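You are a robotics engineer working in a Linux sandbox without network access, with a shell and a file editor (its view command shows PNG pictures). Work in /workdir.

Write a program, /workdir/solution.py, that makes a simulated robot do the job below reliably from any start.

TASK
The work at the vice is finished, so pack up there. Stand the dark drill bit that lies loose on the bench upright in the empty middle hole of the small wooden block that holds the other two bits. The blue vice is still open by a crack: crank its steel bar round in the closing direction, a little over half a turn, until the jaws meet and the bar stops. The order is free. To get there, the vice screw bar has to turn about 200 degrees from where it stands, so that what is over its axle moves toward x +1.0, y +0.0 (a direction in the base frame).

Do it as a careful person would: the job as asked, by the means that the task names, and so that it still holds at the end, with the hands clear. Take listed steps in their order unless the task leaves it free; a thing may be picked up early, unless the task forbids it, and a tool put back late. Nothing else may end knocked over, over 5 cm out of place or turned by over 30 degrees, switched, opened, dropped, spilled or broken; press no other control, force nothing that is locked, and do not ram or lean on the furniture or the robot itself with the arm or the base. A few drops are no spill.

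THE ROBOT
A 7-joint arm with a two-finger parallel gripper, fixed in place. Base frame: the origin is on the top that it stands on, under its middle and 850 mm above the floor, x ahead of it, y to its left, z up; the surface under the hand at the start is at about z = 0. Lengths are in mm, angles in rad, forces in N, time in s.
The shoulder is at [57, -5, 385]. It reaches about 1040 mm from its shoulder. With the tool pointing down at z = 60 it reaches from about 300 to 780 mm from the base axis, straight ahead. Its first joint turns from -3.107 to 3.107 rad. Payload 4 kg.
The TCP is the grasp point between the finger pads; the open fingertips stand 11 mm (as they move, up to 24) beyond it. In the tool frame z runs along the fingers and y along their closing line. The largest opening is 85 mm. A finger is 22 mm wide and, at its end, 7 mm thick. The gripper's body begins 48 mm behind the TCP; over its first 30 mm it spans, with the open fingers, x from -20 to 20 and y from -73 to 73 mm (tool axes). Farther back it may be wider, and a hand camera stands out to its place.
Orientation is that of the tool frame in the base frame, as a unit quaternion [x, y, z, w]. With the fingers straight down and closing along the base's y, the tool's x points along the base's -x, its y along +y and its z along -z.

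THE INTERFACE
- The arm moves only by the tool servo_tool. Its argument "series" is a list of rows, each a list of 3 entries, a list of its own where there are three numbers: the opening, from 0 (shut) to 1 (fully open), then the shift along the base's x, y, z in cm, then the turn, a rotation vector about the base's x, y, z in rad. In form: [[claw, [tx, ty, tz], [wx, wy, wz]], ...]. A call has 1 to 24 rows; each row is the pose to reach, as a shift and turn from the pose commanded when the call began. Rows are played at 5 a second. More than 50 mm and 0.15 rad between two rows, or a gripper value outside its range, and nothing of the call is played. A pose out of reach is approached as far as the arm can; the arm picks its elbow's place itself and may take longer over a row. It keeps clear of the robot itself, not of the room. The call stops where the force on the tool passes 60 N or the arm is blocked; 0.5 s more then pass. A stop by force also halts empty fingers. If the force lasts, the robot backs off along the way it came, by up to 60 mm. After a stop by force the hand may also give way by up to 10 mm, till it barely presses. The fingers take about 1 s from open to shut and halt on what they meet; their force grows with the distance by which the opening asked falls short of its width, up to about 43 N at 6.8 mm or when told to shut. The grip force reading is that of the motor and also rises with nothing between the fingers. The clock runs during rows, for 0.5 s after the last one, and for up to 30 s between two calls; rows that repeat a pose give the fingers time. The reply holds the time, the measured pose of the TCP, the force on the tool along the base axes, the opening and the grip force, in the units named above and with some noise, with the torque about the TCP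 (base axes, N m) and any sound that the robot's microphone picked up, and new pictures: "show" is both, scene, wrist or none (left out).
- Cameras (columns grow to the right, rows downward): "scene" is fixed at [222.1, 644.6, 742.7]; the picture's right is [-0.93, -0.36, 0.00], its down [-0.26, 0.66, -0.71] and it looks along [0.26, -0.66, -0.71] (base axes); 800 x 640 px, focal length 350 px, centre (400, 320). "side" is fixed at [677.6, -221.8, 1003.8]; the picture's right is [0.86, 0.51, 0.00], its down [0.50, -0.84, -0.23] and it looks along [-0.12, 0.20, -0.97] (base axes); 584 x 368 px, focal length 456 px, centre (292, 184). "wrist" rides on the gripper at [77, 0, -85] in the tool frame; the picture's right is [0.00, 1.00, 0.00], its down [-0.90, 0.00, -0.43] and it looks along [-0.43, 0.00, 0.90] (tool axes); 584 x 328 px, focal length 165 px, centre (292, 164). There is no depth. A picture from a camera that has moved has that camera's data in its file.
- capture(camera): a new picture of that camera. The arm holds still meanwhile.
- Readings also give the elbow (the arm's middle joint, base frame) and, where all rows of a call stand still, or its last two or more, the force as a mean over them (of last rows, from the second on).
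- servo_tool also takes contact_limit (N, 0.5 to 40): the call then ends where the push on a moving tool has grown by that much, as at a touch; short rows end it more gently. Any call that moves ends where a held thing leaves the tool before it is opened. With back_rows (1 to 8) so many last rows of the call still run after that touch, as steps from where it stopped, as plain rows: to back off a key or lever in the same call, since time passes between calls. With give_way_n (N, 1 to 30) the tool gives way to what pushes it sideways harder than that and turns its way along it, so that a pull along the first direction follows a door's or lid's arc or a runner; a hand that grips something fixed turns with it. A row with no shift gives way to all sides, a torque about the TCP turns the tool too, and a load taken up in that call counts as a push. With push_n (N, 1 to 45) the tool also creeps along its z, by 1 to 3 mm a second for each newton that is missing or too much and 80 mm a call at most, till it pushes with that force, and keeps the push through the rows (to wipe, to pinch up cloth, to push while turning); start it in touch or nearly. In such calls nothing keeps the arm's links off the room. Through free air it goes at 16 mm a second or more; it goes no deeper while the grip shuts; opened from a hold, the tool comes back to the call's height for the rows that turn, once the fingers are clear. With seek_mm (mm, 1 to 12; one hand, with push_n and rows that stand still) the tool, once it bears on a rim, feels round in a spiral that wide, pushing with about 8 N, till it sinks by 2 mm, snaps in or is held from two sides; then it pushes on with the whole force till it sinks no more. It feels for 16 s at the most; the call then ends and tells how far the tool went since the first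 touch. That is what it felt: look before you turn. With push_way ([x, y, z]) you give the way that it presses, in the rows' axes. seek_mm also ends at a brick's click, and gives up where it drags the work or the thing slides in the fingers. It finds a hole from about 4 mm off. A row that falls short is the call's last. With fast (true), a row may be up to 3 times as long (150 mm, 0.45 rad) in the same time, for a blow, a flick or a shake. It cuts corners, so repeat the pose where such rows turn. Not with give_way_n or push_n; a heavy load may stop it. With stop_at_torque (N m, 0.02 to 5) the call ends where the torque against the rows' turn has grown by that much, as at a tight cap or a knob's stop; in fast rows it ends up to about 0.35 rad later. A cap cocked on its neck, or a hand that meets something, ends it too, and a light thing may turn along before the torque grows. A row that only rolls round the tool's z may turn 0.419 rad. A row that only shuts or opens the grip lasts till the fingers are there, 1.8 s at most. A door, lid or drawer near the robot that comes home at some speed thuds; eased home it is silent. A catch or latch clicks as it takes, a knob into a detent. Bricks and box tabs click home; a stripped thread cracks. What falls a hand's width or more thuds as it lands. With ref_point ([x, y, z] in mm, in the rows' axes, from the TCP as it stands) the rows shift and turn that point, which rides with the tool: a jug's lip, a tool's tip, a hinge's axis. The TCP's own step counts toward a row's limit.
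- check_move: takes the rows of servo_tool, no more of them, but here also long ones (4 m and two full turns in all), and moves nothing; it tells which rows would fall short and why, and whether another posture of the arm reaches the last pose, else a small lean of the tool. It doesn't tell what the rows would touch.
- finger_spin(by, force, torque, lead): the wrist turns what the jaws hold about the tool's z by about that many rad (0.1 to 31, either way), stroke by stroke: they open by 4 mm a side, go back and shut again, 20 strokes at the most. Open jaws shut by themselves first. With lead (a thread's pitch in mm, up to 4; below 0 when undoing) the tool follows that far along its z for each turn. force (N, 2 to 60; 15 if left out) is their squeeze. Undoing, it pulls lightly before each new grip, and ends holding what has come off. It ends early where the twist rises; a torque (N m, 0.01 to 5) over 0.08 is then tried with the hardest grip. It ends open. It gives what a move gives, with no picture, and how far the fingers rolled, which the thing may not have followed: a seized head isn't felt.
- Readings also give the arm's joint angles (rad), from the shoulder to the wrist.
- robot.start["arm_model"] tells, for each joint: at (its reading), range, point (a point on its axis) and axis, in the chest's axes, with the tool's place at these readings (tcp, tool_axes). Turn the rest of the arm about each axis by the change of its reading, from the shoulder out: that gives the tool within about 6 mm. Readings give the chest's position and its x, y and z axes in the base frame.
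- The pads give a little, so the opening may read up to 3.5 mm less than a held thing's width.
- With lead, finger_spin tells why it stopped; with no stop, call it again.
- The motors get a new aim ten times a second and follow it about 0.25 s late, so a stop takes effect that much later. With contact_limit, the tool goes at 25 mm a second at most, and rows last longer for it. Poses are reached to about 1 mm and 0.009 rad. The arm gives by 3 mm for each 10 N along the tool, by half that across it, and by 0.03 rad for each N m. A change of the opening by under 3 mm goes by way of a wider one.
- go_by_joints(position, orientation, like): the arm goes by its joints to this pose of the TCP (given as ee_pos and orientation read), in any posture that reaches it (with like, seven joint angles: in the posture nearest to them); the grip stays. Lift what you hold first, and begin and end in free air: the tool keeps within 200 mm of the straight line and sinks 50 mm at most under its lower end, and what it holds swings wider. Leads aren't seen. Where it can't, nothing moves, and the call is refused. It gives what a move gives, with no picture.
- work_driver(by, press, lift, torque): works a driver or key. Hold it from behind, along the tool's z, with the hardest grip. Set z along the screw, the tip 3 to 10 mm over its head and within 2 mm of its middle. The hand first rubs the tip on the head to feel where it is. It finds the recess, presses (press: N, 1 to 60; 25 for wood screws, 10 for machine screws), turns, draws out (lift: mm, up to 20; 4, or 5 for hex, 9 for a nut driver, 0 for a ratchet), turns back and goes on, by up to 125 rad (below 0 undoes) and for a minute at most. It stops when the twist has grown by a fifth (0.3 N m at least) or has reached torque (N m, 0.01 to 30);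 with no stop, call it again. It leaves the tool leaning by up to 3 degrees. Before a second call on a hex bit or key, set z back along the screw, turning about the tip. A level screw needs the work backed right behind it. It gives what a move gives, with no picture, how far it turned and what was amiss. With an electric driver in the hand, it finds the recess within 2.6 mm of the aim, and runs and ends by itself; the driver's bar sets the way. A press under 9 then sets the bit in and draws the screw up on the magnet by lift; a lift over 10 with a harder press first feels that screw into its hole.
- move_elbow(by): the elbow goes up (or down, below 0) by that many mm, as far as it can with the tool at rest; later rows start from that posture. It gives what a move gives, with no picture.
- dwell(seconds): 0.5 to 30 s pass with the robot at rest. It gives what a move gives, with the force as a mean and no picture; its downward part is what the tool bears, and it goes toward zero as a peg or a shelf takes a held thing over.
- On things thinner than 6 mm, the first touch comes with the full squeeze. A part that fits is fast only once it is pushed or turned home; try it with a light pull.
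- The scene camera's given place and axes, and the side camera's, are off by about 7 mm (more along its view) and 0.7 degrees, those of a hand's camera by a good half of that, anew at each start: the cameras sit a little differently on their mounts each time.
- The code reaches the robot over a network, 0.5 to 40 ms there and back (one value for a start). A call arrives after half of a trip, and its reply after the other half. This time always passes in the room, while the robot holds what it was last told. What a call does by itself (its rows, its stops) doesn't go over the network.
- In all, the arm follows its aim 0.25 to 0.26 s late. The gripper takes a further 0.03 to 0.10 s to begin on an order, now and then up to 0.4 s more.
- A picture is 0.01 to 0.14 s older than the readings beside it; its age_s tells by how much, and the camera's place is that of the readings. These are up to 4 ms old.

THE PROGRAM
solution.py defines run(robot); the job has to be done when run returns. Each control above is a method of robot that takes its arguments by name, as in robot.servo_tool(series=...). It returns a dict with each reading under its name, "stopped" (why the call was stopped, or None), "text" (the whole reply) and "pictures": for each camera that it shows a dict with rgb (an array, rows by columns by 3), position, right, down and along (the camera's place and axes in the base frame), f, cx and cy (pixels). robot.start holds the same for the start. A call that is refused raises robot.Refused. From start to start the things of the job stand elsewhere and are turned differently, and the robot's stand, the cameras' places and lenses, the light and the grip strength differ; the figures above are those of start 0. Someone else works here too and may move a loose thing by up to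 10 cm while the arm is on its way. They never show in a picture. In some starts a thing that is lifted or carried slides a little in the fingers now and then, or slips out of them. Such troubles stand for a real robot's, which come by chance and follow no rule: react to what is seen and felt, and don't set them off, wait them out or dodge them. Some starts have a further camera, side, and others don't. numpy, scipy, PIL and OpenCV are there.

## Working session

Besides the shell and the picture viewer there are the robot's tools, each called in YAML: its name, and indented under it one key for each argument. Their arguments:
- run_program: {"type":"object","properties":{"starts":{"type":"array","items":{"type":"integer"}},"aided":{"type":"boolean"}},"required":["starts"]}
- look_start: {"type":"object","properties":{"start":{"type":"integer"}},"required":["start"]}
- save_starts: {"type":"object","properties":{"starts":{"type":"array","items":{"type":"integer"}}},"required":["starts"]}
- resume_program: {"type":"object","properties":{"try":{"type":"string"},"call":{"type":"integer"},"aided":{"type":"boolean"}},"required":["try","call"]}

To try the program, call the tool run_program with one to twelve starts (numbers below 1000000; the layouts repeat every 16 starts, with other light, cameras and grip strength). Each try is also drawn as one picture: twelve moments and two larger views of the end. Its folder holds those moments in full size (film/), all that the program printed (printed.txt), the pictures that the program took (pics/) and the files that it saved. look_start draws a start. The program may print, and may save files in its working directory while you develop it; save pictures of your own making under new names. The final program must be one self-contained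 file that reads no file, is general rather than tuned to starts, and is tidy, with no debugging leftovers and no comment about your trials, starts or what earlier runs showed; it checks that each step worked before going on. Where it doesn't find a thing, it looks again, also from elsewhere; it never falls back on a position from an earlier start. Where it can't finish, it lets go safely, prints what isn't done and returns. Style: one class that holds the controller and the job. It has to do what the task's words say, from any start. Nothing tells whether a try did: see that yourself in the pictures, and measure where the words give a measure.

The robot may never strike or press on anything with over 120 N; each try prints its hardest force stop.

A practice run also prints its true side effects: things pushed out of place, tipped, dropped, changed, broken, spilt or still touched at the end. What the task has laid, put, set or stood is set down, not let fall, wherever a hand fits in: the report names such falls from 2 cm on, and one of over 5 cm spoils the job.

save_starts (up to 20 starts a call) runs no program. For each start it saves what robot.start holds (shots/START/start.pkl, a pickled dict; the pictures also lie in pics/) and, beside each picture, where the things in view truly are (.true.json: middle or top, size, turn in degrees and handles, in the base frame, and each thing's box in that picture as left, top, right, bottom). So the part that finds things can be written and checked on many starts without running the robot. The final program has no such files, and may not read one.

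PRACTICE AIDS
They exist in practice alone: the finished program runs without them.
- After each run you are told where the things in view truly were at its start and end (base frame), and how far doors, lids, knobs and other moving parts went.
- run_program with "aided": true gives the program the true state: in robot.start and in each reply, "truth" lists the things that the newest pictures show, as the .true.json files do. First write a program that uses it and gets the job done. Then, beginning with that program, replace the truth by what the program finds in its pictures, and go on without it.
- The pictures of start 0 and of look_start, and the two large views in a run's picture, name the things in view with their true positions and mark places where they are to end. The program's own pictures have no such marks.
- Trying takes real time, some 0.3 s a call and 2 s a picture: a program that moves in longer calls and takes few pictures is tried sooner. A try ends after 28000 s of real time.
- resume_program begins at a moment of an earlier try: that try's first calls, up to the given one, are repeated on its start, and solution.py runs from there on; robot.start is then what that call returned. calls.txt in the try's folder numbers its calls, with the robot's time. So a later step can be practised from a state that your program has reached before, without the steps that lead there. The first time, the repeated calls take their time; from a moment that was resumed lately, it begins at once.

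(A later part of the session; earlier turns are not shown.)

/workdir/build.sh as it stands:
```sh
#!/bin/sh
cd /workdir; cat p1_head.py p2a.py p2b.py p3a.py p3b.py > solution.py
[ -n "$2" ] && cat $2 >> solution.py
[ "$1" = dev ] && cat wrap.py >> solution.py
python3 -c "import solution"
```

```bash
cd /workdir
cut -c1-230 runs/013_start5/notes.txt
```

```text
#2 unwind None  | p(540.3,-415.0,245.2,89.9,-7.8) g85.3 F[-0.7, 0.4, 0.8] q6=1.1  T:[651.0, -28.0, 3.0] 180.0 90 V:200.0
#20 calibrate (-0.66,0.80,-8.0,0.08,-0.41,-0.48) 
#20 find_box {top=(499.4,-140.2,35.0) bearing=4.34 score=0.27} 
#20 find_box {top=(617.4,-313.1,30.0) bearing=64.68 score=0.28} 
#20 standing_looks -0.06 
#20 standing_looks 0.66 
#20 survey None  | p(590.8,-424.2,216.8,230.2,-14.9) g85.3 F[0.2, -0.7, 0.1] q6=1.4  T:[651.0, -28.0, 3.0] 180.0 90 V:200.0
#26 unwind None  | p(529.2,150.5,260.4,195.7,0.03) g85.3 F[-0.2, 0.2, -0.3] q6=1.0  T:[651.0, -28.0, 3.0] 180.0 90 V:200.0
#45 find_vice {hub=(829.2,199.7,48.0) bearing=-0.04 angle=19.21 turned=0.00}  | p(711.6,309.6,142.2,180.1,-33.4) g85.3 F[0.3, -0.5, 0.2] q6=0.3  T:[651.0, -28.0, 3.0] 180.0 90 V:200.0
#51 touch False  | p(752.5,198.4,30.6,179.7,-37.7) g36.7 F[-0.5, 0.9, -0.1] q6=-0.1  T:[651.0, -28.0, 3.0] 180.0 90 V:200.0
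#54 turn_ball True  | p(748.6,199.7,59.9,180.0,-36.4) g12.1 F[-7.9, -0.5, -1.5] q6=-0.0  T:[651.0, -28.0, 3.0] 180.0 90 V:177.4
#56 turn_ball True  | p(758.9,199.2,94.2,179.7,-36.4) g12.1 F[-3.2, -0.2, -0.7] q6=0.1  T:[651.0, -28.0, 3.0] 180.0 90 V:149.8
#58 turn_ball True  | p(782.9,198.8,119.0,179.7,-35.0) g12.1 F[-2.3, -1.2, 1.0] q6=0.2  T:[651.0, -28.0, 3.0] 180.0 90 V:123.9
#60 turn_ball True  | p(814.7,198.2,130.6,180.4,-33.2) g12.1 F[-0.6, -0.9, 1.7] q6=0.4  T:[651.0, -28.0, 3.0] 180.0 90 V:97.9
#62 turn_ball True  | p(846.8,198.0,128.0,179.6,-32.6) g12.1 F[-1.5, -2.4, 2.0] q6=0.5  T:[651.0, -28.0, 3.0] 180.0 90 V:73.1
#64 turn_ball True  | p(872.8,197.8,114.4,179.8,-31.9) g12.1 F[-0.7, -2.5, 0.5] q6=0.6  T:[651.0, -28.0, 3.0] 180.0 90 V:50.8
#67 crank [146.53 False]  | p(848.4,196.6,198.2,180.3,-31.5) g35.7 F[-0.2, -1.2, -1.5] q6=0.6  T:[651.0, -28.0, 3.0] 180.0 90 V:50.8
#79 bar_angle 39.00 
#79 close_vice False  | p(709.7,310.7,145.1,180.1,-33.4) g35.7 F[0.6, -0.7, -0.4] q6=0.3  T:[651.0, -28.0, 3.0] 180.0 90 V:50.8
#85 touch False  | p(765.6,198.7,5.4,179.9,-41.9) g35.7 F[0.6, -0.4, -0.2] q6=-0.2  T:[651.0, -28.0, 3.0] 180.0 90 V:50.8
#88 turn_ball True  | p(748.7,197.1,31.2,180.0,-37.1) g11.1 F[-3.2, -3.3, -3.7] q6=-0.1  T:[651.0, -28.0, 3.0] 180.0 90 V:27.8
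#90 turn_ball False  | p(749.5,200.1,61.4,180.5,-38.1) g6.8 F[-0.1, 0.8, 0.3] q6=-0.1 stopped in row 8: the held thi T:[651.0, -28.0, 3.0] 180.0 90 V:13.1
#93 crank [45.53 False]  | p(715.0,200.6,198.9,180.5,-38.1) g36.4 F[0.0, -0.5, 0.2] q6=0.1  T:[651.0, -28.0, 3.0] 180.0 90 V:13.1
#105 bar_angle 5.00 
#105 close_vice False  | p(712.1,308.4,142.5,180.0,-33.4) g36.4 F[0.1, -0.1, -0.8] q6=0.3  T:[651.0, -28.0, 3.0] 180.0 90 V:13.1
#111 touch False  | p(752.1,201.2,44.3,179.9,-37.2) g36.4 F[-0.2, 0.2, -0.2] q6=-0.1  T:[651.0, -28.0, 3.0] 180.0 90 V:13.1
#114 turn_ball False  | p(750.3,196.7,61.3,180.0,-36.0) g12.1 F[0.2, 0.1, -0.4] q6=0.0 stopped in row 8: the force on T:[651.0, -28.0, 3.0] 180.0 90 V:0.0
#116 turn_ball False  | p(750.2,196.6,61.3,179.9,-36.3) g12.1 F[-0.1, 0.4, -2.1] q6=-0.0 stopped in row 4: the force on T:[651.0, -28.0, 3.0] 180.0 90 V:-0.0
#119 crank [11.42 True]  | p(719.0,196.5,201.0,180.0,-36.5) g35.6 F[1.0, 0.6, 0.1] q6=0.2  T:[651.0, -28.0, 3.0] 180.0 90 V:-0.0
#131 bar_angle 4.00 
#131 close_vice False  | p(712.1,307.0,143.1,180.2,-33.2) g35.6 F[0.1, 1.0, -0.7] q6=0.3  T:[651.0, -28.0, 3.0] 180.0 90 V:-0.0
#137 touch False  | p(750.2,198.8,49.4,180.0,-37.2) g35.6 F[0.1, -0.6, -0.2] q6=-0.1  T:[651.0, -28.0, 3.0] 180.0 90 V:-0.0
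#140 turn_ball False  | p(750.3,196.9,49.2,179.6,-36.8) g12.2 F[1.6, -2.5, 0.0] q6=-0.0 stopped in row 3: the force on T:[651.0, -28.0, 3.0] 180.0 90 V:0.1
#142 turn_ball False  | p(750.2,196.9,49.3,180.1,-37.1) g12.2 F[1.9, -2.9, 0.1] q6=-0.1 stopped in row 4: the force on T:[651.0, -28.0, 3.0] 180.0 90 V:0.1
#145 crank [1.37 True]  | p(715.6,199.5,197.9,180.1,-36.8) g35.7 F[-0.8, -0.2, -0.3] q6=0.1  T:[651.0, -28.0, 3.0] 180.0 90 V:-0.0
#157 bar_angle 3.00 
#157 close_vice True  | p(713.9,305.3,142.6,180.4,-33.1) g35.7 F[0.2, 0.2, -0.2] q6=0.3  T:[651.0, -28.0, 3.0] 180.0 90 V:-0.0
#171 find_box {top=(617.3,-312.8,30.0) bearing=65.23 score=0.27} 
#171 standing_looks -0.07 
#171 standing_looks 0.61 
#171 standing_looks -0.03 
#171 check_block False  | p(540.4,-279.1,176.5,154.6,-14.7) g15.6 F[-0.5, -0.6, -0.2] q6=0.5  T:[651.0, -28.0, 3.0] 180.0 90 V:-0.0
#179 find_box {top=(499.3,-140.0,35.0) bearing=4.09 score=0.31} 
#179 loose_bits [{centre=(650.6,-33.4,1.9) axis=(-0.03,1.00,0.02) score=0.51} {centre=(636.7,-336.0,24.2) axis=(0.42,0.90,-0.13) score=0.35} {centre=(844.3,0.47,32.5) axis=(0.88,0.05,-0.47) score=0.25}]  | p(549.4,-80.5,205.4,104.
#188 loose_bits [{centre=(650.8,-31.0,1.1) axis=(-0.03,1.00,0.00) score=0.66} {centre=(595.8,-3.2,39.4) axis=(0.79,-0.19,0.59) score=0.38}]  | p(697.7,16.5,108.4,91.5,0.97) g15.6 F[0.0, -0.2, -0.5] q6=1.0  T:[651.0, -28.0, 3.0] 18
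#188 examine {centre=(650.7,-27.5,1.1) axis=(-0.03,1.00,0.00) score=0.66}  | p(697.7,16.5,108.4,91.5,0.97) g15.6 F[0.0, -0.2, -0.5] q6=1.0  T:[651.0, -28.0, 3.0] 180.0 90 V:-0.0
#188 overhang 0.00 
#188 choose_rest [(541.7,-102.8,38.0) 94.09]  | p(697.7,16.5,108.4,91.5,0.97) g15.6 F[0.0, -0.2, -0.5] q6=1.0  T:[651.0, -28.0, 3.0] 180.0 90 V:-0.0
#188 choose_pinch [(650.2,-12.5,1.1,91.7,0.00) 1 15.00 0.00]  | p(697.7,16.5,108.4,91.5,0.97) g15.6 F[0.0, -0.2, -0.5] q6=1.0  T:[651.0, -28.0, 3.0] 180.0 90 V:-0.0
#193 touch False  | p(649.2,-14.7,30.1,91.6,-0.00) g15.6 F[-0.5, 1.2, 0.3] q6=0.8  T:[651.0, -28.0, 3.0] 180.0 90 V:-0.0
#196 touch True  | p(649.3,-13.4,24.3,91.6,0.08) g15.6 F[0.1, -0.5, 0.4] q6=0.8 stopped in row 6: the force on T:[651.0, -28.0, 3.0] 180.0 90 V:-0.0
#199 touch True  | p(540.5,-87.5,59.2,94.1,0.00) g5.8 F[0.2, 0.5, 0.7] q6=0.6 stopped in row 9: the force on T:[542.0, -102.0, 38.0] -176.0 90 V:-0.0
#201 lay_ready None  | p(539.4,-87.1,89.3,94.1,0.00) g15.9 F[0.5, 0.5, -0.4] q6=0.6  T:[541.0, -102.0, 38.0] -176.0 90 V:-0.0
#214 find_box {top=(617.5,-312.7,30.0) bearing=65.14 score=0.27} 
#214 standing_looks 0.02 
#214 standing_looks 0.63 
#214 standing_looks -0.01 
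#214 check_block False  | p(543.6,-279.0,178.8,155.3,-14.8) g15.9 F[-0.5, 0.0, 1.3] q6=0.5  T:[541.0, -102.0, 38.0] -176.0 90 V:-0.0
#222 find_box {top=(499.4,-140.1,35.0) bearing=4.09 score=0.31} 
#231 loose_bits [{centre=(540.6,-103.8,36.6) axis=(-0.09,1.00,0.02) score=0.72} {centre=(540.8,-108.5,37.2) axis=(-0.09,0.99,0.11) score=0.68} {centre=(542.5,-123.0,38.2) axis=(-0.07,0.97,0.24) score=0.54} {centre=(550.6,-26.9,23.
#231 examine {centre=(540.3,-100.3,36.6) axis=(-0.09,1.00,0.02) score=0.72}  | p(591.0,-52.7,143.7,93.7,1.1) g15.9 F[0.7, -0.1, 0.0] q6=0.9  T:[541.0, -102.0, 38.0] -176.0 90 V:-0.0
#231 overhang 38.73 
#231 overhang 38.73 
#236 touch False  | p(534.6,-59.7,44.8,95.2,-49.7) g15.9 F[-0.8, 1.0, 1.1] q6=0.6  T:[541.0, -102.0, 38.0] -176.0 90 V:-0.0
#238 take_by_tip None  | p(536.5,-59.3,45.4,94.6,-50.1) g5.6 F[-0.1, 1.0, -0.8] q6=0.6  T:[540.0, -102.0, 38.0] -175.0 91 V:-0.0
#249 choose_heading -19.86  | p(543.4,-154.1,145.6,94.6,39.7) g5.6 F[-1.4, 0.2, -0.1] q6=1.4  T:[543.0, -147.0, 103.0] 162.0 1 V:-0.0
#252 touch False  | p(615.1,-301.1,134.0,-20.1,39.5) g5.6 F[-0.3, -0.3, -0.3] q6=0.4  T:[622.0, -303.0, 91.0] 47.0 1 V:-0.0
#253 bring_to_block (623.0,-300.9,45.0,-19.9,39.7)  | p(615.2,-301.2,134.1,-20.1,39.5) g5.6 F[-1.2, 0.2, 0.0] q6=0.4  T:[622.0, -303.0, 91.0] 47.0 1 V:-0.0
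#254 touch True  | p(616.6,-299.8,120.3,-19.6,40.0) g5.6 F[0.2, -0.5, 0.6] q6=0.4 stopped in row 10: the force o T:[624.0, -303.0, 77.0] 48.0 1 V:-0.0
#255 fit_foot (624.5,-303.0,30.0) 
#255 aim_at_hole (619.5,-313.8,30.0,-19.9,39.0)  | p(616.6,-299.8,120.3,-19.6,40.0) g5.6 F[0.2, 0.1, 0.7] q6=0.4  T:[624.0, -303.0, 77.0] 48.0 1 V:-0.0
#261 touch True  | p(612.0,-311.0,119.9,-19.5,38.9) g5.6 F[0.4, 0.4, -0.9] q6=0.4 stopped in row 4: the force on T:[618.0, -313.0, 77.0] 48.0 2 V:-0.0
#263 touch True  | p(616.4,-299.2,120.0,-19.9,40.0) g5.6 F[-0.1, -0.7, 0.2] q6=0.4 stopped in row 10: the force o T:[624.0, -302.0, 77.0] 48.0 1 V:-0.0
#264 fit_foot (623.8,-301.3,30.0) 
#264 aim_at_hole (619.5,-313.8,30.0,-19.9,39.0)  | p(615.8,-298.3,120.0,-20.0,40.0) g5.6 F[0.2, -0.3, 0.4] q6=0.4  T:[623.0, -301.0, 77.0] 48.0 1 V:-0.0
#269 touch True  | p(613.9,-310.7,120.4,-20.0,39.2) g5.6 F[-1.2, -0.4, 1.1] q6=0.4 stopped in row 5: the force on T:[620.0, -313.0, 77.0] 48.0 2 V:-0.0
#271 touch True  | p(615.1,-298.1,120.2,-19.8,40.0) g5.6 F[0.0, -0.1, 0.3] q6=0.4 stopped in row 9: the force on T:[622.0, -300.0, 77.0] 48.0 1 V:-0.0
#272 fit_foot (623.2,-300.4,30.0) 
#272 aim_at_hole (619.9,-313.7,30.0,-19.9,39.1)  | p(615.1,-298.1,120.2,-19.8,40.0) g5.6 F[-0.7, 0.1, 0.3] q6=0.4  T:[622.0, -300.0, 77.0] 48.0 1 V:-0.0
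#278 touch True  | p(613.3,-311.1,98.5,-20.0,39.1) g5.6 F[-0.3, 0.6, 1.1] q6=0.4 stopped in row 14: the force o T:[620.0, -314.0, 55.0] 48.0 2 V:-0.0
#280 insert None  | p(576.1,-299.6,145.0,-20.1,39.2) g15.9 F[-0.4, 0.2, -0.1] q6=0.4  T:[618.0, -313.0, 55.0] 47.0 0 V:-0.0
#288 unwind None  | p(507.3,-212.2,260.0,157.3,-0.11) g15.9 F[0.1, 0.1, 0.9] q6=1.0  T:[618.0, -313.0, 55.0] 47.0 0 V:-0.0
#295 find_box {top=(618.4,-312.9,30.0) bearing=65.08 score=0.27} 
#295 standing_looks -0.02 
#295 standing_looks 0.65 
#295 standing_looks 0.37 
#295 check_block True  | p(546.3,-276.2,179.8,154.5,-14.9) g15.9 F[0.8, 0.1, 0.7] q6=0.5  T:[618.0, -313.0, 55.0] 47.0 0 V:-0.0
#296 let_go None  | p(547.8,-276.7,200.8,154.5,-14.9) g15.9 F[0.1, -0.3, -0.3] q6=0.5  T:[618.0, -313.0, 55.0] 47.0 0 V:-0.0
```

View /workdir/runs/013_start5/film.png

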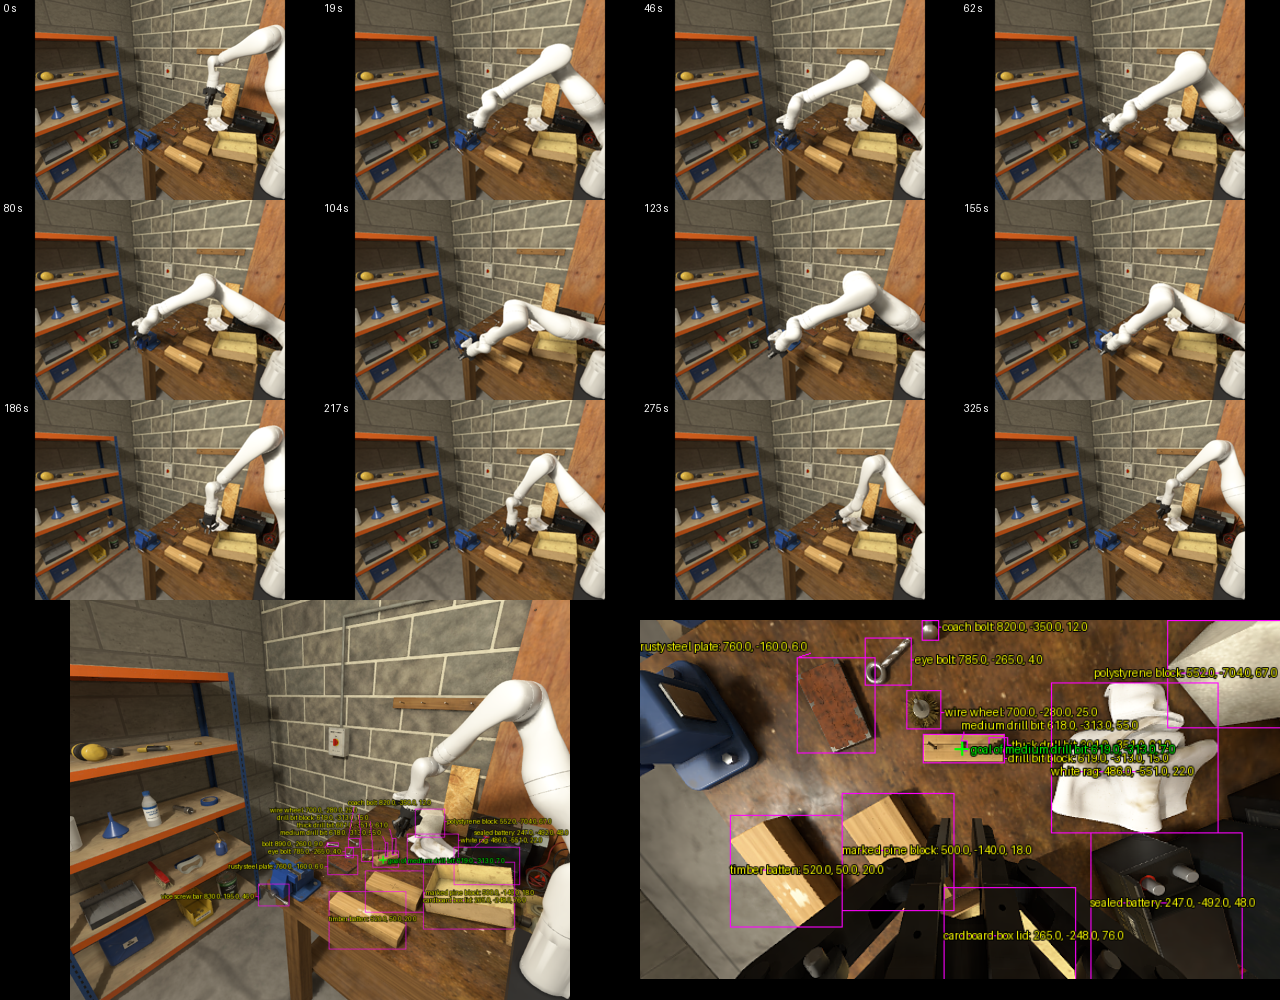

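```bash
cd /workdir && cat p1_head.py p2a.py
```

```text
"""Pack up at the vice: stand the loose drill bit in its block and crank the vice shut.

Lengths are in mm and angles in degrees. The hand's closing line is always level, so its
attitude is a heading (the way its camera faces) and a tilt (of the fingers toward the heading).
"""
from types import SimpleNamespace

import cv2
import numpy as np
from scipy import linalg, ndimage, optimize
from scipy.spatial.transform import Rotation

UP = np.array([0.0, 0.0, 1.0])

# The stretch of bench that is searched (middle and half sizes), and camera poses that cover it.
BENCH = (np.array([620.0, -220.0, 0.0]), 380.0, 460.0)
SURVEYS = np.array([
    [(540, -480, 340, 90, -8), (540, -330, 340, 90, -8), (540, -180, 340, 90, -8), (540, -30, 340, 90, -8),
     (600, 130, 340, 90, -8), (700, 170, 330, 170, -25), (680, -20, 330, 180, -15), (700, -200, 320, 220, -8),
     (620, -380, 320, 230, -15)],
    [(450, -380, 310, 270, -8), (460, -220, 310, 270, -8), (480, -50, 310, 270, -8), (520, 120, 310, 270, -8),
     (720, 90, 300, 190, -25), (740, -90, 300, 180, -20), (700, -260, 300, 160, -20), (620, -420, 300, 130, -20),
     (600, -240, 300, 90, -8)]], float)
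SAFE_HEIGHT, CARRY_HEIGHT = 200.0, 58.0

# The hand, in the tool frame: the camera, the fingertips, and where the pads hold the bit and the bar's ball.
TCP = np.zeros(3)
CAMERA = np.array([77.0, 0.0, -85.0])
TIPS = np.array([0.0, 0.0, 24.0])
PADS = np.array([0.0, 0.0, 11.0])
BALL = np.array([0.0, 0.0, 6.0])
FULL_GAP, BIT_GAP, BALL_GAP = 85.0, 16.0, 36.0

# The things of the job.
BIT_LENGTH, BIT_RADIUS = 94.0, 3.0
BLOCK = (120.0, 40.0, 30.0)
HOLE_DEPTH, HOLE_PITCH, STANDING_TOP = 22.0, 42.0, 115.0
OFFCUT = (200.0, 90.0, 35.0)
BAR_ARM, BALL_WIDTH = 76.0, 12.0
CLOSING_WAY = np.array([1.0, 0.0, 0.0])
CLOSING_TURN = 200.0

# Past this angle over the hub the hand that holds a ball would meet the vice's jaw.
LAST_ANGLE = 52.0

# The bit is laid over the offcut's edge so that the tilted hand can take it by the tip.
OVERHANG, TAKING_TILT = 36.0, -50.0


# ---------------------------------------------------------------- geometry

def unit(v):
    return v / np.maximum(np.linalg.norm(v, axis=-1, keepdims=True), 1e-9)


def wrap(angle):
    return (angle + 180.0) % 360.0 - 180.0


def direction(bearing, pitch=0.0):
    b, p = np.radians(np.broadcast_arrays(bearing, pitch))
    return np.stack([np.cos(b) * np.cos(p), np.sin(b) * np.cos(p), np.sin(p)], -1)


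def bearing_of(v):
    return float(np.degrees(np.arctan2(v[1], v[0])))


def pitch_of(v):
    return float(np.degrees(np.arctan2(v[2], np.hypot(v[0], v[1]))))


def at_height(point, z):
    return np.array([point[0], point[1], z], float)


def attitude(heading, tilt):
    """The tool's axes, as columns, for a heading and a tilt."""
    y, z = direction(heading + 90.0), direction(heading, tilt - 90.0)
    return np.column_stack([np.cross(y, z), y, z])


def make_pose(position, heading, tilt=0.0):
    """Position, heading and tilt; of the headings a turn apart, the one in the wrist's range."""
    azimuth = bearing_of(position)
    return np.r_[position, azimuth + (heading - azimuth) % 360.0, tilt]


def tcp_pose(pose, point):
    """The TCP's pose when a point that rides with the tool has the given one."""
    return np.r_[pose[:3] - attitude(*pose[3:]) @ point, pose[3:]]


def path(corners, point=TCP, step=45.0):
    """Closely spaced poses of the TCP that take a point of the tool straight from pose to pose."""
    poses = []
    for start, goal in zip(corners, corners[1:]):
        turn = np.linalg.norm(goal[3:] - start[3:])
        way = np.linalg.norm(goal[:3] - start[:3])
        count = int(max(way / step, (way + np.radians(turn) * np.linalg.norm(point)) / 45.0, turn / 7.0)) + 1
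        poses += [tcp_pose(pose, point) for pose in np.linspace(start, goal, count + 1)[1:]]
    return np.array(poses)


def aim(camera, target, heading):
    """The pose of the camera that has the target well clear of the fingers."""
    way = target - camera
    return make_pose(camera, heading, np.degrees(np.arctan2(way @ direction(heading), -way[2])) - 8.0)


def raised(pose, by):
    return pose + [0.0, 0.0, by, 0.0, 0.0]


def hand_points(gap):
    """Points of the outside of the fingers, the gripper's body and the camera, in the tool frame."""
    slices = [(0, 11, gap / 2 + 7, 24), (0, 11, gap / 2 + 10, -5), (0, 18, gap / 2 + 30, -30), (0, 20, 65, -60),
              (0, 45, 45, -110), (80, 18, 45, -75)]
    return np.array([(middle + i * x, j * y, z) for middle, x, y, z in slices
                     for i in (-1, 0, 1) for j in (-1, -0.5, 0, 0.5, 1)])


def swept(poses, points):
    """Where points that ride with the tool are at poses of the TCP."""
    return np.array([pose[:3] + points @ attitude(*pose[3:]).T for pose in poses])


def level_grid(centre, half_x, half_y, step, bearing=0.0):
    """Points of a level rectangle, as rows along its own y and columns along its own x."""
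    xs, ys = (np.arange(-round(h / step), round(h / step) + 1) * step for h in (half_x, half_y))
    return centre + xs[None, :, None] * direction(bearing) + ys[:, None, None] * direction(bearing + 90.0)


# ---------------------------------------------------------------- pictures

WARM, GREY, YELLOW, HUE, BUSY, CLEAR = range(6)


def make_view(picture, gap, mount):
    """A wrist picture with its camera and its tones; CLEAR is 1 where the fingers don't hide the room."""
    rgb = picture["rgb"].astype(np.float32)
    shut = np.array([(0, 174), (16, 174), (24, 212), (66, 218), (250, 328)])
    wide = np.array([(0, 268), (46, 268), (52, 184), (82, 184), (112, 222), (175, 228), (268, 328)])
    if gap > 0.8 * FULL_GAP:
        half = wide
    else:
        half = shut + np.array([0, 0.8, 0.9, 1.2, 0.4])[:, None] * [gap, 0]
    outline = np.vstack([half, half[::-1] * [-1, 1]]) + [picture["cx"], 0]
    clear = np.ones(rgb.shape[:2], np.float32)
    cv2.fillPoly(clear, [outline.astype(np.int32)], 0)
    red, green, blue = rgb.transpose(2, 0, 1)
    tones = [np.log(np.maximum(tone, 0.0) + 10.0) for tone in (red - blue, rgb.mean(2), green - 0.7 * blue)]
    tones.append((red - green) / (np.abs(red - blue) + 8.0))
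    slopes = np.gradient(np.log(blur(rgb, 0.6) + 15.0), axis=(0, 1))
    tones.append(np.tanh(np.sqrt(np.square(slopes).sum(0).mean(2)) / 0.08))
    axes = np.column_stack([picture[k] for k in ("right", "down", "along")])
    view = SimpleNamespace(
        rgb=rgb, tones=np.dstack(tones + [clear]), f=picture["f"], centre=np.array([picture["cx"], picture["cy"]]) - 0.5,
        given_pos=np.array(picture["position"], float), given_axes=Rotation.from_matrix(axes).as_matrix())
    remount(view, mount)
    return view


def remount(view, mount):
    """Apply the camera's offset on its mount: a shift, and a turn in hundredths of a radian."""
    view.pos = view.given_pos + view.given_axes @ mount[:3]
    view.axes = view.given_axes @ Rotation.from_rotvec(mount[3:] / 100.0).as_matrix()


def project(view, points):
    c = (points - view.pos) @ view.axes
    return c[..., :2] / np.maximum(c[..., 2:], 1e-3) * view.f + view.centre


def on_level(view, pixels, z):
    d = (pixels - view.centre) / view.f
    d = np.concatenate([d, np.ones_like(d[..., :1])], -1) @ view.axes.T
    return view.pos + d * (z - view.pos[2]) / d[..., 2:]


def sample(view, points, image=None):
    """The picture's values at points of the room; zero outside the picture."""
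    uv = np.clip(project(view, points), -9, 9999).astype(np.float32).reshape(len(points), -1, 2)
    values = cv2.remap(view.tones if image is None else image, uv, None, cv2.INTER_LINEAR)
    return values.reshape(points.shape[:-1] + values.shape[2:])


def seen(values):
    return values[..., CLEAR] > 0.99


def steepness(view, points):
    return np.maximum(unit(view.pos - points)[..., 2], 0.0)


def blur(image, sigma):
    return cv2.GaussianBlur(image, (0, 0), sigma)


def peak_offset(before, top, after):
    return 0.5 * (before - after) / min(before - 2.0 * top + after, -1e-9)


def calibrate(views, bench):
    """The camera's offset on its mount, from the grain of the bench as the views share it."""
    def matches(step, reach, half=12):
        grid = level_grid(*bench, step)
        grains, usable, pairs = [], [], []
        edge = half + reach
        for view in views:
            values = sample(view, grid)
            grains.append(blur(values[..., GREY], 1.0) - blur(values[..., GREY], 4.0))
            near = seen(values) & (np.linalg.norm(grid - view.pos, axis=2) < 1.5 * view.pos[2])
            usable.append(ndimage.minimum_filter(near, 2 * edge + 5, mode="constant"))
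        for i, first in enumerate(views):
            plain = ndimage.maximum_filter(np.abs(grains[i]), 2 * half + 5) < 0.35
            for j, second in enumerate(views[:i]):
                found = []
                for r, c in np.argwhere((usable[i] & usable[j] & plain)[::14, ::14]) * 14:
                    fit = cv2.matchTemplate(grains[j][r - edge:r + edge + 1, c - edge:c + edge + 1],
                                            grains[i][r - half:r + half + 1, c - half:c + half + 1],
                                            cv2.TM_CCOEFF_NORMED)
                    _, top, _, (x, y) = cv2.minMaxLoc(fit)
                    if top > 0.7 and 0 < min(x, y) and max(x, y) < 2 * reach:
                        shift = [x - reach + peak_offset(*fit[y, x - 1:x + 2]),
                                 y - reach + peak_offset(*fit[y - 1:y + 2, x]), 0.0]
                        found.append((grid[r, c], grid[r, c] + step * np.array(shift)))
                if found:
                    found = np.array(found)
                    pairs.append((first, project(first, found[:, 0]), second, project(second, found[:, 1])))
        return pairs

    def misfit(mount, pairs, scale):
        for view in views:
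            remount(view, mount)
        gaps = [(on_level(a, u, 0.0) - on_level(b, w, 0.0))[:, :2].ravel() / scale for a, u, b, w in pairs]
        return np.concatenate([np.sign(g) * np.sqrt(np.log1p(g * g)) for g in gaps] + [mount / [4, 4, 6, 1, 1, 1]])

    mount = np.zeros(6)
    for step, reach, scale in ((2.0, 9, 2.0), (1.5, 3, 0.4)):
        mount = optimize.least_squares(misfit, mount, args=(matches(step, reach), scale)).x
        misfit(mount, [], scale)
    return mount


def height_map(views, bench, step=4.0):
    """For each cell of the bench, the height at which the views agree best and don't see bare bench."""
    grid = level_grid(*bench, step)
    levels = np.arange(0.0, 170.0, 6.0)
    middle = np.array([sample(view, level_grid(bench[0], 250.0, 250.0, 10.0)) for view in views])
    usual = np.median(middle[seen(middle)], 0)
    images = []
    for view in views:
        light = np.log(blur(view.rgb, 0.8) + 15.0)
        bare = (np.abs(view.tones - usual)[..., [GREY, HUE]] < [0.4, 0.12]).all(2)
        images.append(np.dstack([2.0 * (light[..., 1] - blur(light[..., 1], 4.0)), 0.5 * light[..., 1],
                                 light[..., 0] - light[..., 2], bare, view.tones[..., CLEAR]]))
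    costs = []
    for z in levels:
        values = np.array([sample(view, grid + z * UP, image) for view, image in zip(views, images)])
        weight = (values[..., 4] > 0.99) * np.array([steepness(view, grid + z * UP) for view in views]) ** 4 + 1e-6
        total, cost = np.full(grid.shape[:2], 0.02), np.full(grid.shape[:2], 0.02 * 0.4)
        for i in range(len(views)):
            for j in range(i):
                both = weight[i] * weight[j]
                total += both
                cost += both * np.minimum(np.abs(values[i, ..., :3] - values[j, ..., :3]).sum(-1), 0.4)
        through = (weight * values[..., 3]).sum(0) / weight.sum(0)
        costs.append(blur(cost / total + min(z / 600.0, 0.2) * through, 1.3) + 2e-4 * z)
    heights = ndimage.grey_opening(ndimage.median_filter(levels[np.argmin(costs, 0)], 3), size=4)
    return SimpleNamespace(origin=grid[0, 0, :2], step=step, heights=heights)


def height_under(terrain, points):
    cells = (points[..., :2] - terrain.origin) / terrain.step
    return ndimage.map_coordinates(terrain.heights, [cells[..., 1], cells[..., 0]], order=0)
```

```bash
cd /workdir && cat p2b.py
```

```text
# ---------------------------------------------------------------- finding things

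def climb(score, start, spread, rounds=14, tries=60):
    """Improve a guess by trying ever smaller changes of it; gives the best guess and its score."""
    random = np.random.default_rng(0)
    best = np.array(start, float)
    for k in range(rounds):
        trials = best + random.normal(size=(tries, len(best))) * spread * 0.78 ** k * random.random((tries, 1))
        trials[0] = best
        scores = score(trials)
        best = trials[scores.argmax()]
    return best, float(scores.max())


def turned_peaks(flat, centre, step, turn, score, count):
    """The best places and bearings for a pattern, which score() seeks along the rows of a level picture."""
    middle = len(flat) // 2
    peaks = []
    for bearing in np.arange(0.0, 180.0, turn):
        turning = cv2.getRotationMatrix2D((middle, middle), bearing, 1.0)
        scores = score(cv2.warpAffine(flat, turning, flat.shape[:2], borderMode=cv2.BORDER_REPLICATE))
        for r, c in np.argwhere((scores > 0.1) & (scores == cv2.dilate(scores, np.ones((7, 31))))):
            place = centre + step * ((c - middle) * direction(bearing) + (r - middle) * direction(bearing + 90.0))
            if np.hypot(r - middle, c - middle) < middle - 10:
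                peaks.append((scores[r, c], place, bearing))
    best = []
    for _, place, bearing in sorted(peaks, key=lambda peak: -peak[0]):
        if all(np.linalg.norm(place - other) > 20.0 for other, _ in best):
            best.append((place, bearing))
            if len(best) == count:
                break
    return best


def outline_fit(views, size, guesses):
    """How well the outline of a wooden box fits at each guess (x, y, bearing)."""
    centres = np.c_[guesses[:, :2], np.zeros(len(guesses))]
    total, weights = np.zeros((4, len(guesses))), np.full((4, len(guesses)), 0.05)
    for view in views:
        for side in range(4):
            outward, along = direction(guesses[:, 2] + 90.0 * side), direction(guesses[:, 2] + 90.0 * side + 90.0)
            middle = centres + outward * size[side % 2] / 2.0
            facing = ((view.pos - middle) * outward).sum(1) > 0.0
            middle[:, 2] = np.where(facing, 0.0, size[2])
            across = unit(np.cross(along, view.pos - middle)) * np.linalg.norm(view.pos - middle, axis=1)[:, None] / view.f
            points = middle[:, None] + along[:, None] * np.linspace(-0.42, 0.42, 14)[:, None] * size[1 - side % 2]
            values = sample(view, points[:, :, None] + across[:, None, None] * np.array([-2.0, -0.7, 0.7, 2.0])[:, None])
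            yellow = np.exp(values[..., YELLOW])
            edge = (yellow @ [1.0, 1.0, -1.0, -1.0]) / yellow.sum(-1)
            weight = seen(values).all(-1) * (steepness(view, middle) ** 2 * np.where(facing, 0.3, 1.0))[:, None]
            total[side] += (weight * edge).mean(1)
            weights[side] += weight.mean(1)
    sides = total / weights
    return (2.0 * sides.mean(0) + sides.min(0)) / 3.0


def fit_box(views, size, centre, bearing, spread=4.0):
    best, score = climb(lambda guesses: outline_fit(views, size, guesses), [*centre[:2], bearing], spread)
    return SimpleNamespace(top=at_height(best, size[2]), bearing=best[2], size=size, score=score)


def find_box(views, size, centre, reach, step=2.5):
    """The wooden box of this size: its top is yellow from every side, and the bench round it isn't."""
    grid = level_grid(at_height(centre, size[2]), reach, reach, step)
    values = np.array([sample(view, grid) for view in views])
    usable = seen(values) & np.array([steepness(view, grid) > 0.7 for view in views])
    flat = np.where(usable, values[..., YELLOW], 9.0).min(0)
    flat[~usable.any(0)] = np.median(flat[usable.any(0)])
    length, width = (round(s / step / 2.0) for s in size[:2])

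    def score(turned):
        strips = ((cv2.blur(turned, (2 * length - 3, 3)), width, 0), (cv2.blur(turned, (3, 2 * width - 3)), length, 1))
        sides = [np.roll(strip, way * (half - 2), axis) - np.roll(strip, way * (half + 2), axis)
                 for strip, half, axis in strips for way in (1, -1)]
        return (np.mean(sides, 0) + np.min(sides, 0)) / 2.0

    boxes = [fit_box(views, size, *peak) for peak in turned_peaks(flat, centre, step, 5.0, score, 3)]
    return max((box for box in boxes if box.score > 0.17), key=lambda box: box.score, default=None)


def dark_steel(cuts):
    """How much cuts across a line look like dark steel: colder or far darker than two sides of one hue."""
    core = (cuts[1] + cuts[2] + cuts[3]) / 3.0
    dip = 0.7 * np.minimum(cuts[0], cuts[4]) + 0.15 * (cuts[0] + cuts[4]) - core
    glare = np.maximum(core[..., GREY] - np.maximum(cuts[0], cuts[4])[..., GREY], 0.0)
    unlike = np.maximum(np.abs(cuts[0] - cuts[4])[..., HUE] - 0.06, 0.0)
    cold = (dip[..., WARM] - 0.4 * dip[..., GREY].clip(0.0)) / 0.25
    return np.tanh(np.maximum(cold, 2.0 * dip[..., GREY] - 1.2).clip(-0.2)) * np.exp(-5.0 * glare - 10.0 * unlike)


def bright_steel(cuts):
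    """How much cuts across a line look like bright steel: full of edges, on a calm ground that isn't blue."""
    blue = np.minimum(cuts[0], cuts[4])[..., HUE] < -0.2
    return (cuts[1:4, ..., BUSY].mean(0) - (cuts[0] + cuts[4])[..., BUSY] / 2.0) * np.where(blue, 0.3, 1.0)


# Kinds of rod: their length, the half of it that a hub hides, and where cuts across them are read.
BIT = SimpleNamespace(length=BIT_LENGTH, hub=1.5, step=1.8, across=np.array([-3, -1, 0, 1, 3]), looks=dark_steel)
BAR = SimpleNamespace(length=2.0 * BAR_ARM + 18.0, hub=17.0, step=1.6, across=np.array([-5, -3, 0, 3, 5]), looks=bright_steel)


def cuts_across(view, guesses, along, across):
    """The tones across (first axis) and along (third) rods given as x, y, z, bearing and pitch (second)."""
    axes = direction(guesses[:, 3], guesses[:, 4])
    points = guesses[:, None, :3] + axes[:, None] * along[:, None]
    sideways = unit(np.cross(axes, guesses[:, :3] - view.pos))[:, None]
    return np.array([sample(view, points + sideways * offset) for offset in across])


def rod_looks(views, kind, guesses, along):
    """How much the views together show this kind of rod, at places along each guess."""
    total, weights = 0.0, 0.5
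    for view in views:
        cuts = cuts_across(view, guesses, along, kind.step * kind.across)
        weight = seen(cuts).all(0) * steepness(view, guesses[:, None, :3]) ** 2
        total, weights = total + weight * kind.looks(cuts), weights + weight
    return total / weights


def fit_rod(views, kind, guess, spread):
    half = kind.length / 2.0
    beyond = half + np.array([2.5, 6.0, 9.0, 12.0])
    bare = np.linspace(kind.hub, half - 1.5, 15)
    along = np.r_[beyond, -beyond, bare, -bare]

    def score(guesses):
        looks = rod_looks(views, kind, guesses, along)
        return looks[:, 8:].mean(1) - 0.6 * np.maximum(looks[:, :4].mean(1), looks[:, 4:8].mean(1)).clip(0.0)

    for scale in (spread, spread / 2.0):
        ahead, aside = direction(guess[3], guess[4]), direction(guess[3] + 90.0)
        slid = guess + np.outer(np.arange(-30.0, 31.0, 1.5), np.r_[ahead, 0.0, 0.0])
        start = slid[score(slid).argmax()]
        ways = scale * linalg.block_diag([ahead, aside, 2.0 * np.cross(ahead, aside)], 1.5, 3.0)
        change, best = climb(lambda changes: score(start + changes @ ways), np.zeros(5), 1.0, rounds=10)
        guess = start + change @ ways
    return SimpleNamespace(centre=guess[:3], axis=direction(guess[3], guess[4]), guess=guess, score=best)


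def find_rods(views, kind, centre, reach, levels, count=4):
    """Rods near a place, best first: lines of single views, lifted to the levels that suit the other views."""
    step = kind.step
    pairs = np.array([(a, b) for a in levels for b in levels if abs(a - b) < 0.75 * kind.length])

    def score(turned):
        cuts = np.array([np.roll(turned, k, 0) for k in kind.across])
        return cv2.blur(kind.looks(cuts) * seen(cuts).all(0), (round(0.75 * kind.length / step), 1))

    rough = []
    for view in views:
        middle, span = (centre, reach) if reach < view.pos[2] else (at_height(view.pos, centre[2]), view.pos[2])
        for place, bearing in turned_peaks(sample(view, level_grid(middle, span, span, step)), middle, step, 7.5, score, 6):
            ends = place + np.outer([-0.5, 0.5], kind.length * direction(bearing))
            ends = view.pos + (ends - view.pos) * ((pairs - view.pos[2]) / (centre[2] - view.pos[2]))[..., None]
            x, y, z = (ends[:, 1] - ends[:, 0]).T
            guesses = np.c_[ends.mean(1), np.degrees([np.arctan2(y, x), np.arctan2(z, np.hypot(x, y))]).T]
            scores = rod_looks(views, kind, guesses, np.linspace(-0.4, 0.4, 9) * kind.length).mean(1)
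            if np.linalg.norm(place - centre) < reach:
                rough.append((scores.max(), guesses[scores.argmax()]))
    rods = []
    for _, guess in sorted(rough, key=lambda entry: -entry[0]):
        if len(rods) < count and all(np.linalg.norm(guess[:3] - rod.centre) > 0.3 * kind.length for rod in rods):
            rods.append(fit_rod(views, kind, guess, 3.0))
    return sorted(rods, key=lambda rod: -rod.score)


def tell_ends(views, bit):
    """Point the bit's axis from its plain shank to its fluted tip, and place it by the shank's sharp end."""
    along = np.arange(-60.0, 60.1, 0.5)
    ripple, depth = 0.0, 0.0
    for view in views:
        cuts = cuts_across(view, bit.guess[None], along, np.arange(-6.0, 6.1, 1.0))[:, 0]
        if seen(cuts).all():
            dips = (cuts[0] + cuts[-1]) / 2.0 - cuts[3:-3]
            shades = dips[..., GREY]
            waves = ndimage.gaussian_filter1d(shades, 3.0) - ndimage.gaussian_filter1d(shades, 12.0)
            ripple, depth = ripple + (waves ** 2).sum(0), depth + (dips[..., WARM] - 0.8 * shades)[2:-2].mean(0)
    if np.isscalar(ripple):
        return None
    behind, ahead = (ripple[np.abs(along - way * 27.0) < 9.0].mean() for way in (-1, 1))
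    way = 1 if ahead > behind else -1
    fall = ndimage.gaussian_filter1d(depth[::way], 2.5, order=1)
    near_end = np.abs(along + BIT_LENGTH / 2.0) < 9.0
    shift = along[near_end][fall[near_end].argmax()] + BIT_LENGTH / 2.0
    return SimpleNamespace(centre=bit.centre + way * shift * bit.axis, axis=way * bit.axis, score=bit.score)


def find_blue(views, step=6.0):
    """The middle of the biggest blue thing that stands on the bench."""
    grid = level_grid(at_height(BENCH[0], 60.0), *BENCH[1:], step)
    votes, looks = 0.0, 0.0
    for view in views:
        usable = seen(sample(view, grid)) & (steepness(view, grid) > 0.6)
        red, green, blue = sample(view, grid, view.rgb).transpose(2, 0, 1)
        votes, looks = votes + usable * (blue > 1.3 * red + 8.0), looks + usable
    labels, count = ndimage.label(ndimage.binary_opening((votes >= 2) & (votes > 0.7 * looks), iterations=2))
    if not count:
        return None
    return grid[labels == np.bincount(labels[labels > 0]).argmax()].mean(0)


def bar_angle(views, vice):
    """The angle of the bar on its known hub, from the closing way upward, within half a turn."""
    angles = np.arange(0.0, 180.0)
    guesses = np.array([[*vice.hub, vice.bearing, angle] for angle in angles])
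    bare = np.linspace(BAR.hub + 5.0, BAR_ARM, 12)
    scores = rod_looks(views, BAR, guesses, np.r_[bare, -bare]).mean(1)
    return angles[ndimage.gaussian_filter1d(scores, 1.5, mode="wrap").argmax()]


def standing_looks(views, foot, low, high):
    """How much the views show an upright bit over this place, between two heights."""
    guess = np.array([[foot[0], foot[1], 0.0, 0.0, 90.0]])
    shifts = np.array([[x, y, 0.0, 0.0, 0.0] for x in (-1.5, 0.0, 1.5) for y in (-1.5, 0.0, 1.5)])
    return rod_looks(views, BIT, guess + shifts, np.linspace(low, high, 16)).mean(1).max()


def overhang(bit, box):
    """How far the bit's tip stands out over an edge of the box that it lies square on."""
    for side in range(4):
        outward = direction(box.bearing + 90.0 * side)
        if bit.axis @ outward > 0.95 and abs(bit.centre[2] - box.top[2] - BIT_RADIUS) < 5.0:
            return (bit.centre - box.top) @ outward - box.size[side % 2] / 2.0 + BIT_LENGTH / 2.0
    return 0.0


def edge_contrast(view, points, outward):
    """How much brighter it is just outside an outline than just inside."""
    ray = unit(points - view.pos)
    pixel = unit(outward - ray * (outward * ray).sum(-1, keepdims=True)) * np.linalg.norm(points - view.pos, axis=-1, keepdims=True) / view.f
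    outside, inside = (np.exp(sample(view, points + way * 0.8 * pixel)[..., GREY]) for way in (1, -1))
    return outside - inside


def fit_foot(view, foot, grip):
    """Where the held bit stands on a bright level surface, by the outline of its lower end."""
    toward = unit(at_height(view.pos - foot, 0.0))
    rim = direction(bearing_of(toward) + np.r_[np.full(5, -90.0), np.linspace(-60.0, 60.0, 10), np.full(5, 90.0)])
    rises = np.r_[np.linspace(2.0, 12.0, 5), np.zeros(10), np.linspace(2.0, 12.0, 5)]

    def score(guesses):
        feet = np.c_[guesses, np.full(len(guesses), foot[2])]
        points = feet[:, None] + BIT_RADIUS * rim + unit(grip - feet)[:, None] * rises[:, None]
        contrast = edge_contrast(view, points, rim)
        parts = np.array([contrast[:, part].mean(1) for part in (slice(0, 5), slice(5, 15), slice(15, 20))])
        return parts.mean(0) + parts.min(0)

    guesses = level_grid(foot, 10.0, 4.0, 0.5, bearing_of(toward)).reshape(-1, 3)[:, :2]
    return at_height(climb(score, guesses[score(guesses).argmax()], 0.5, rounds=6)[0], foot[2])
```

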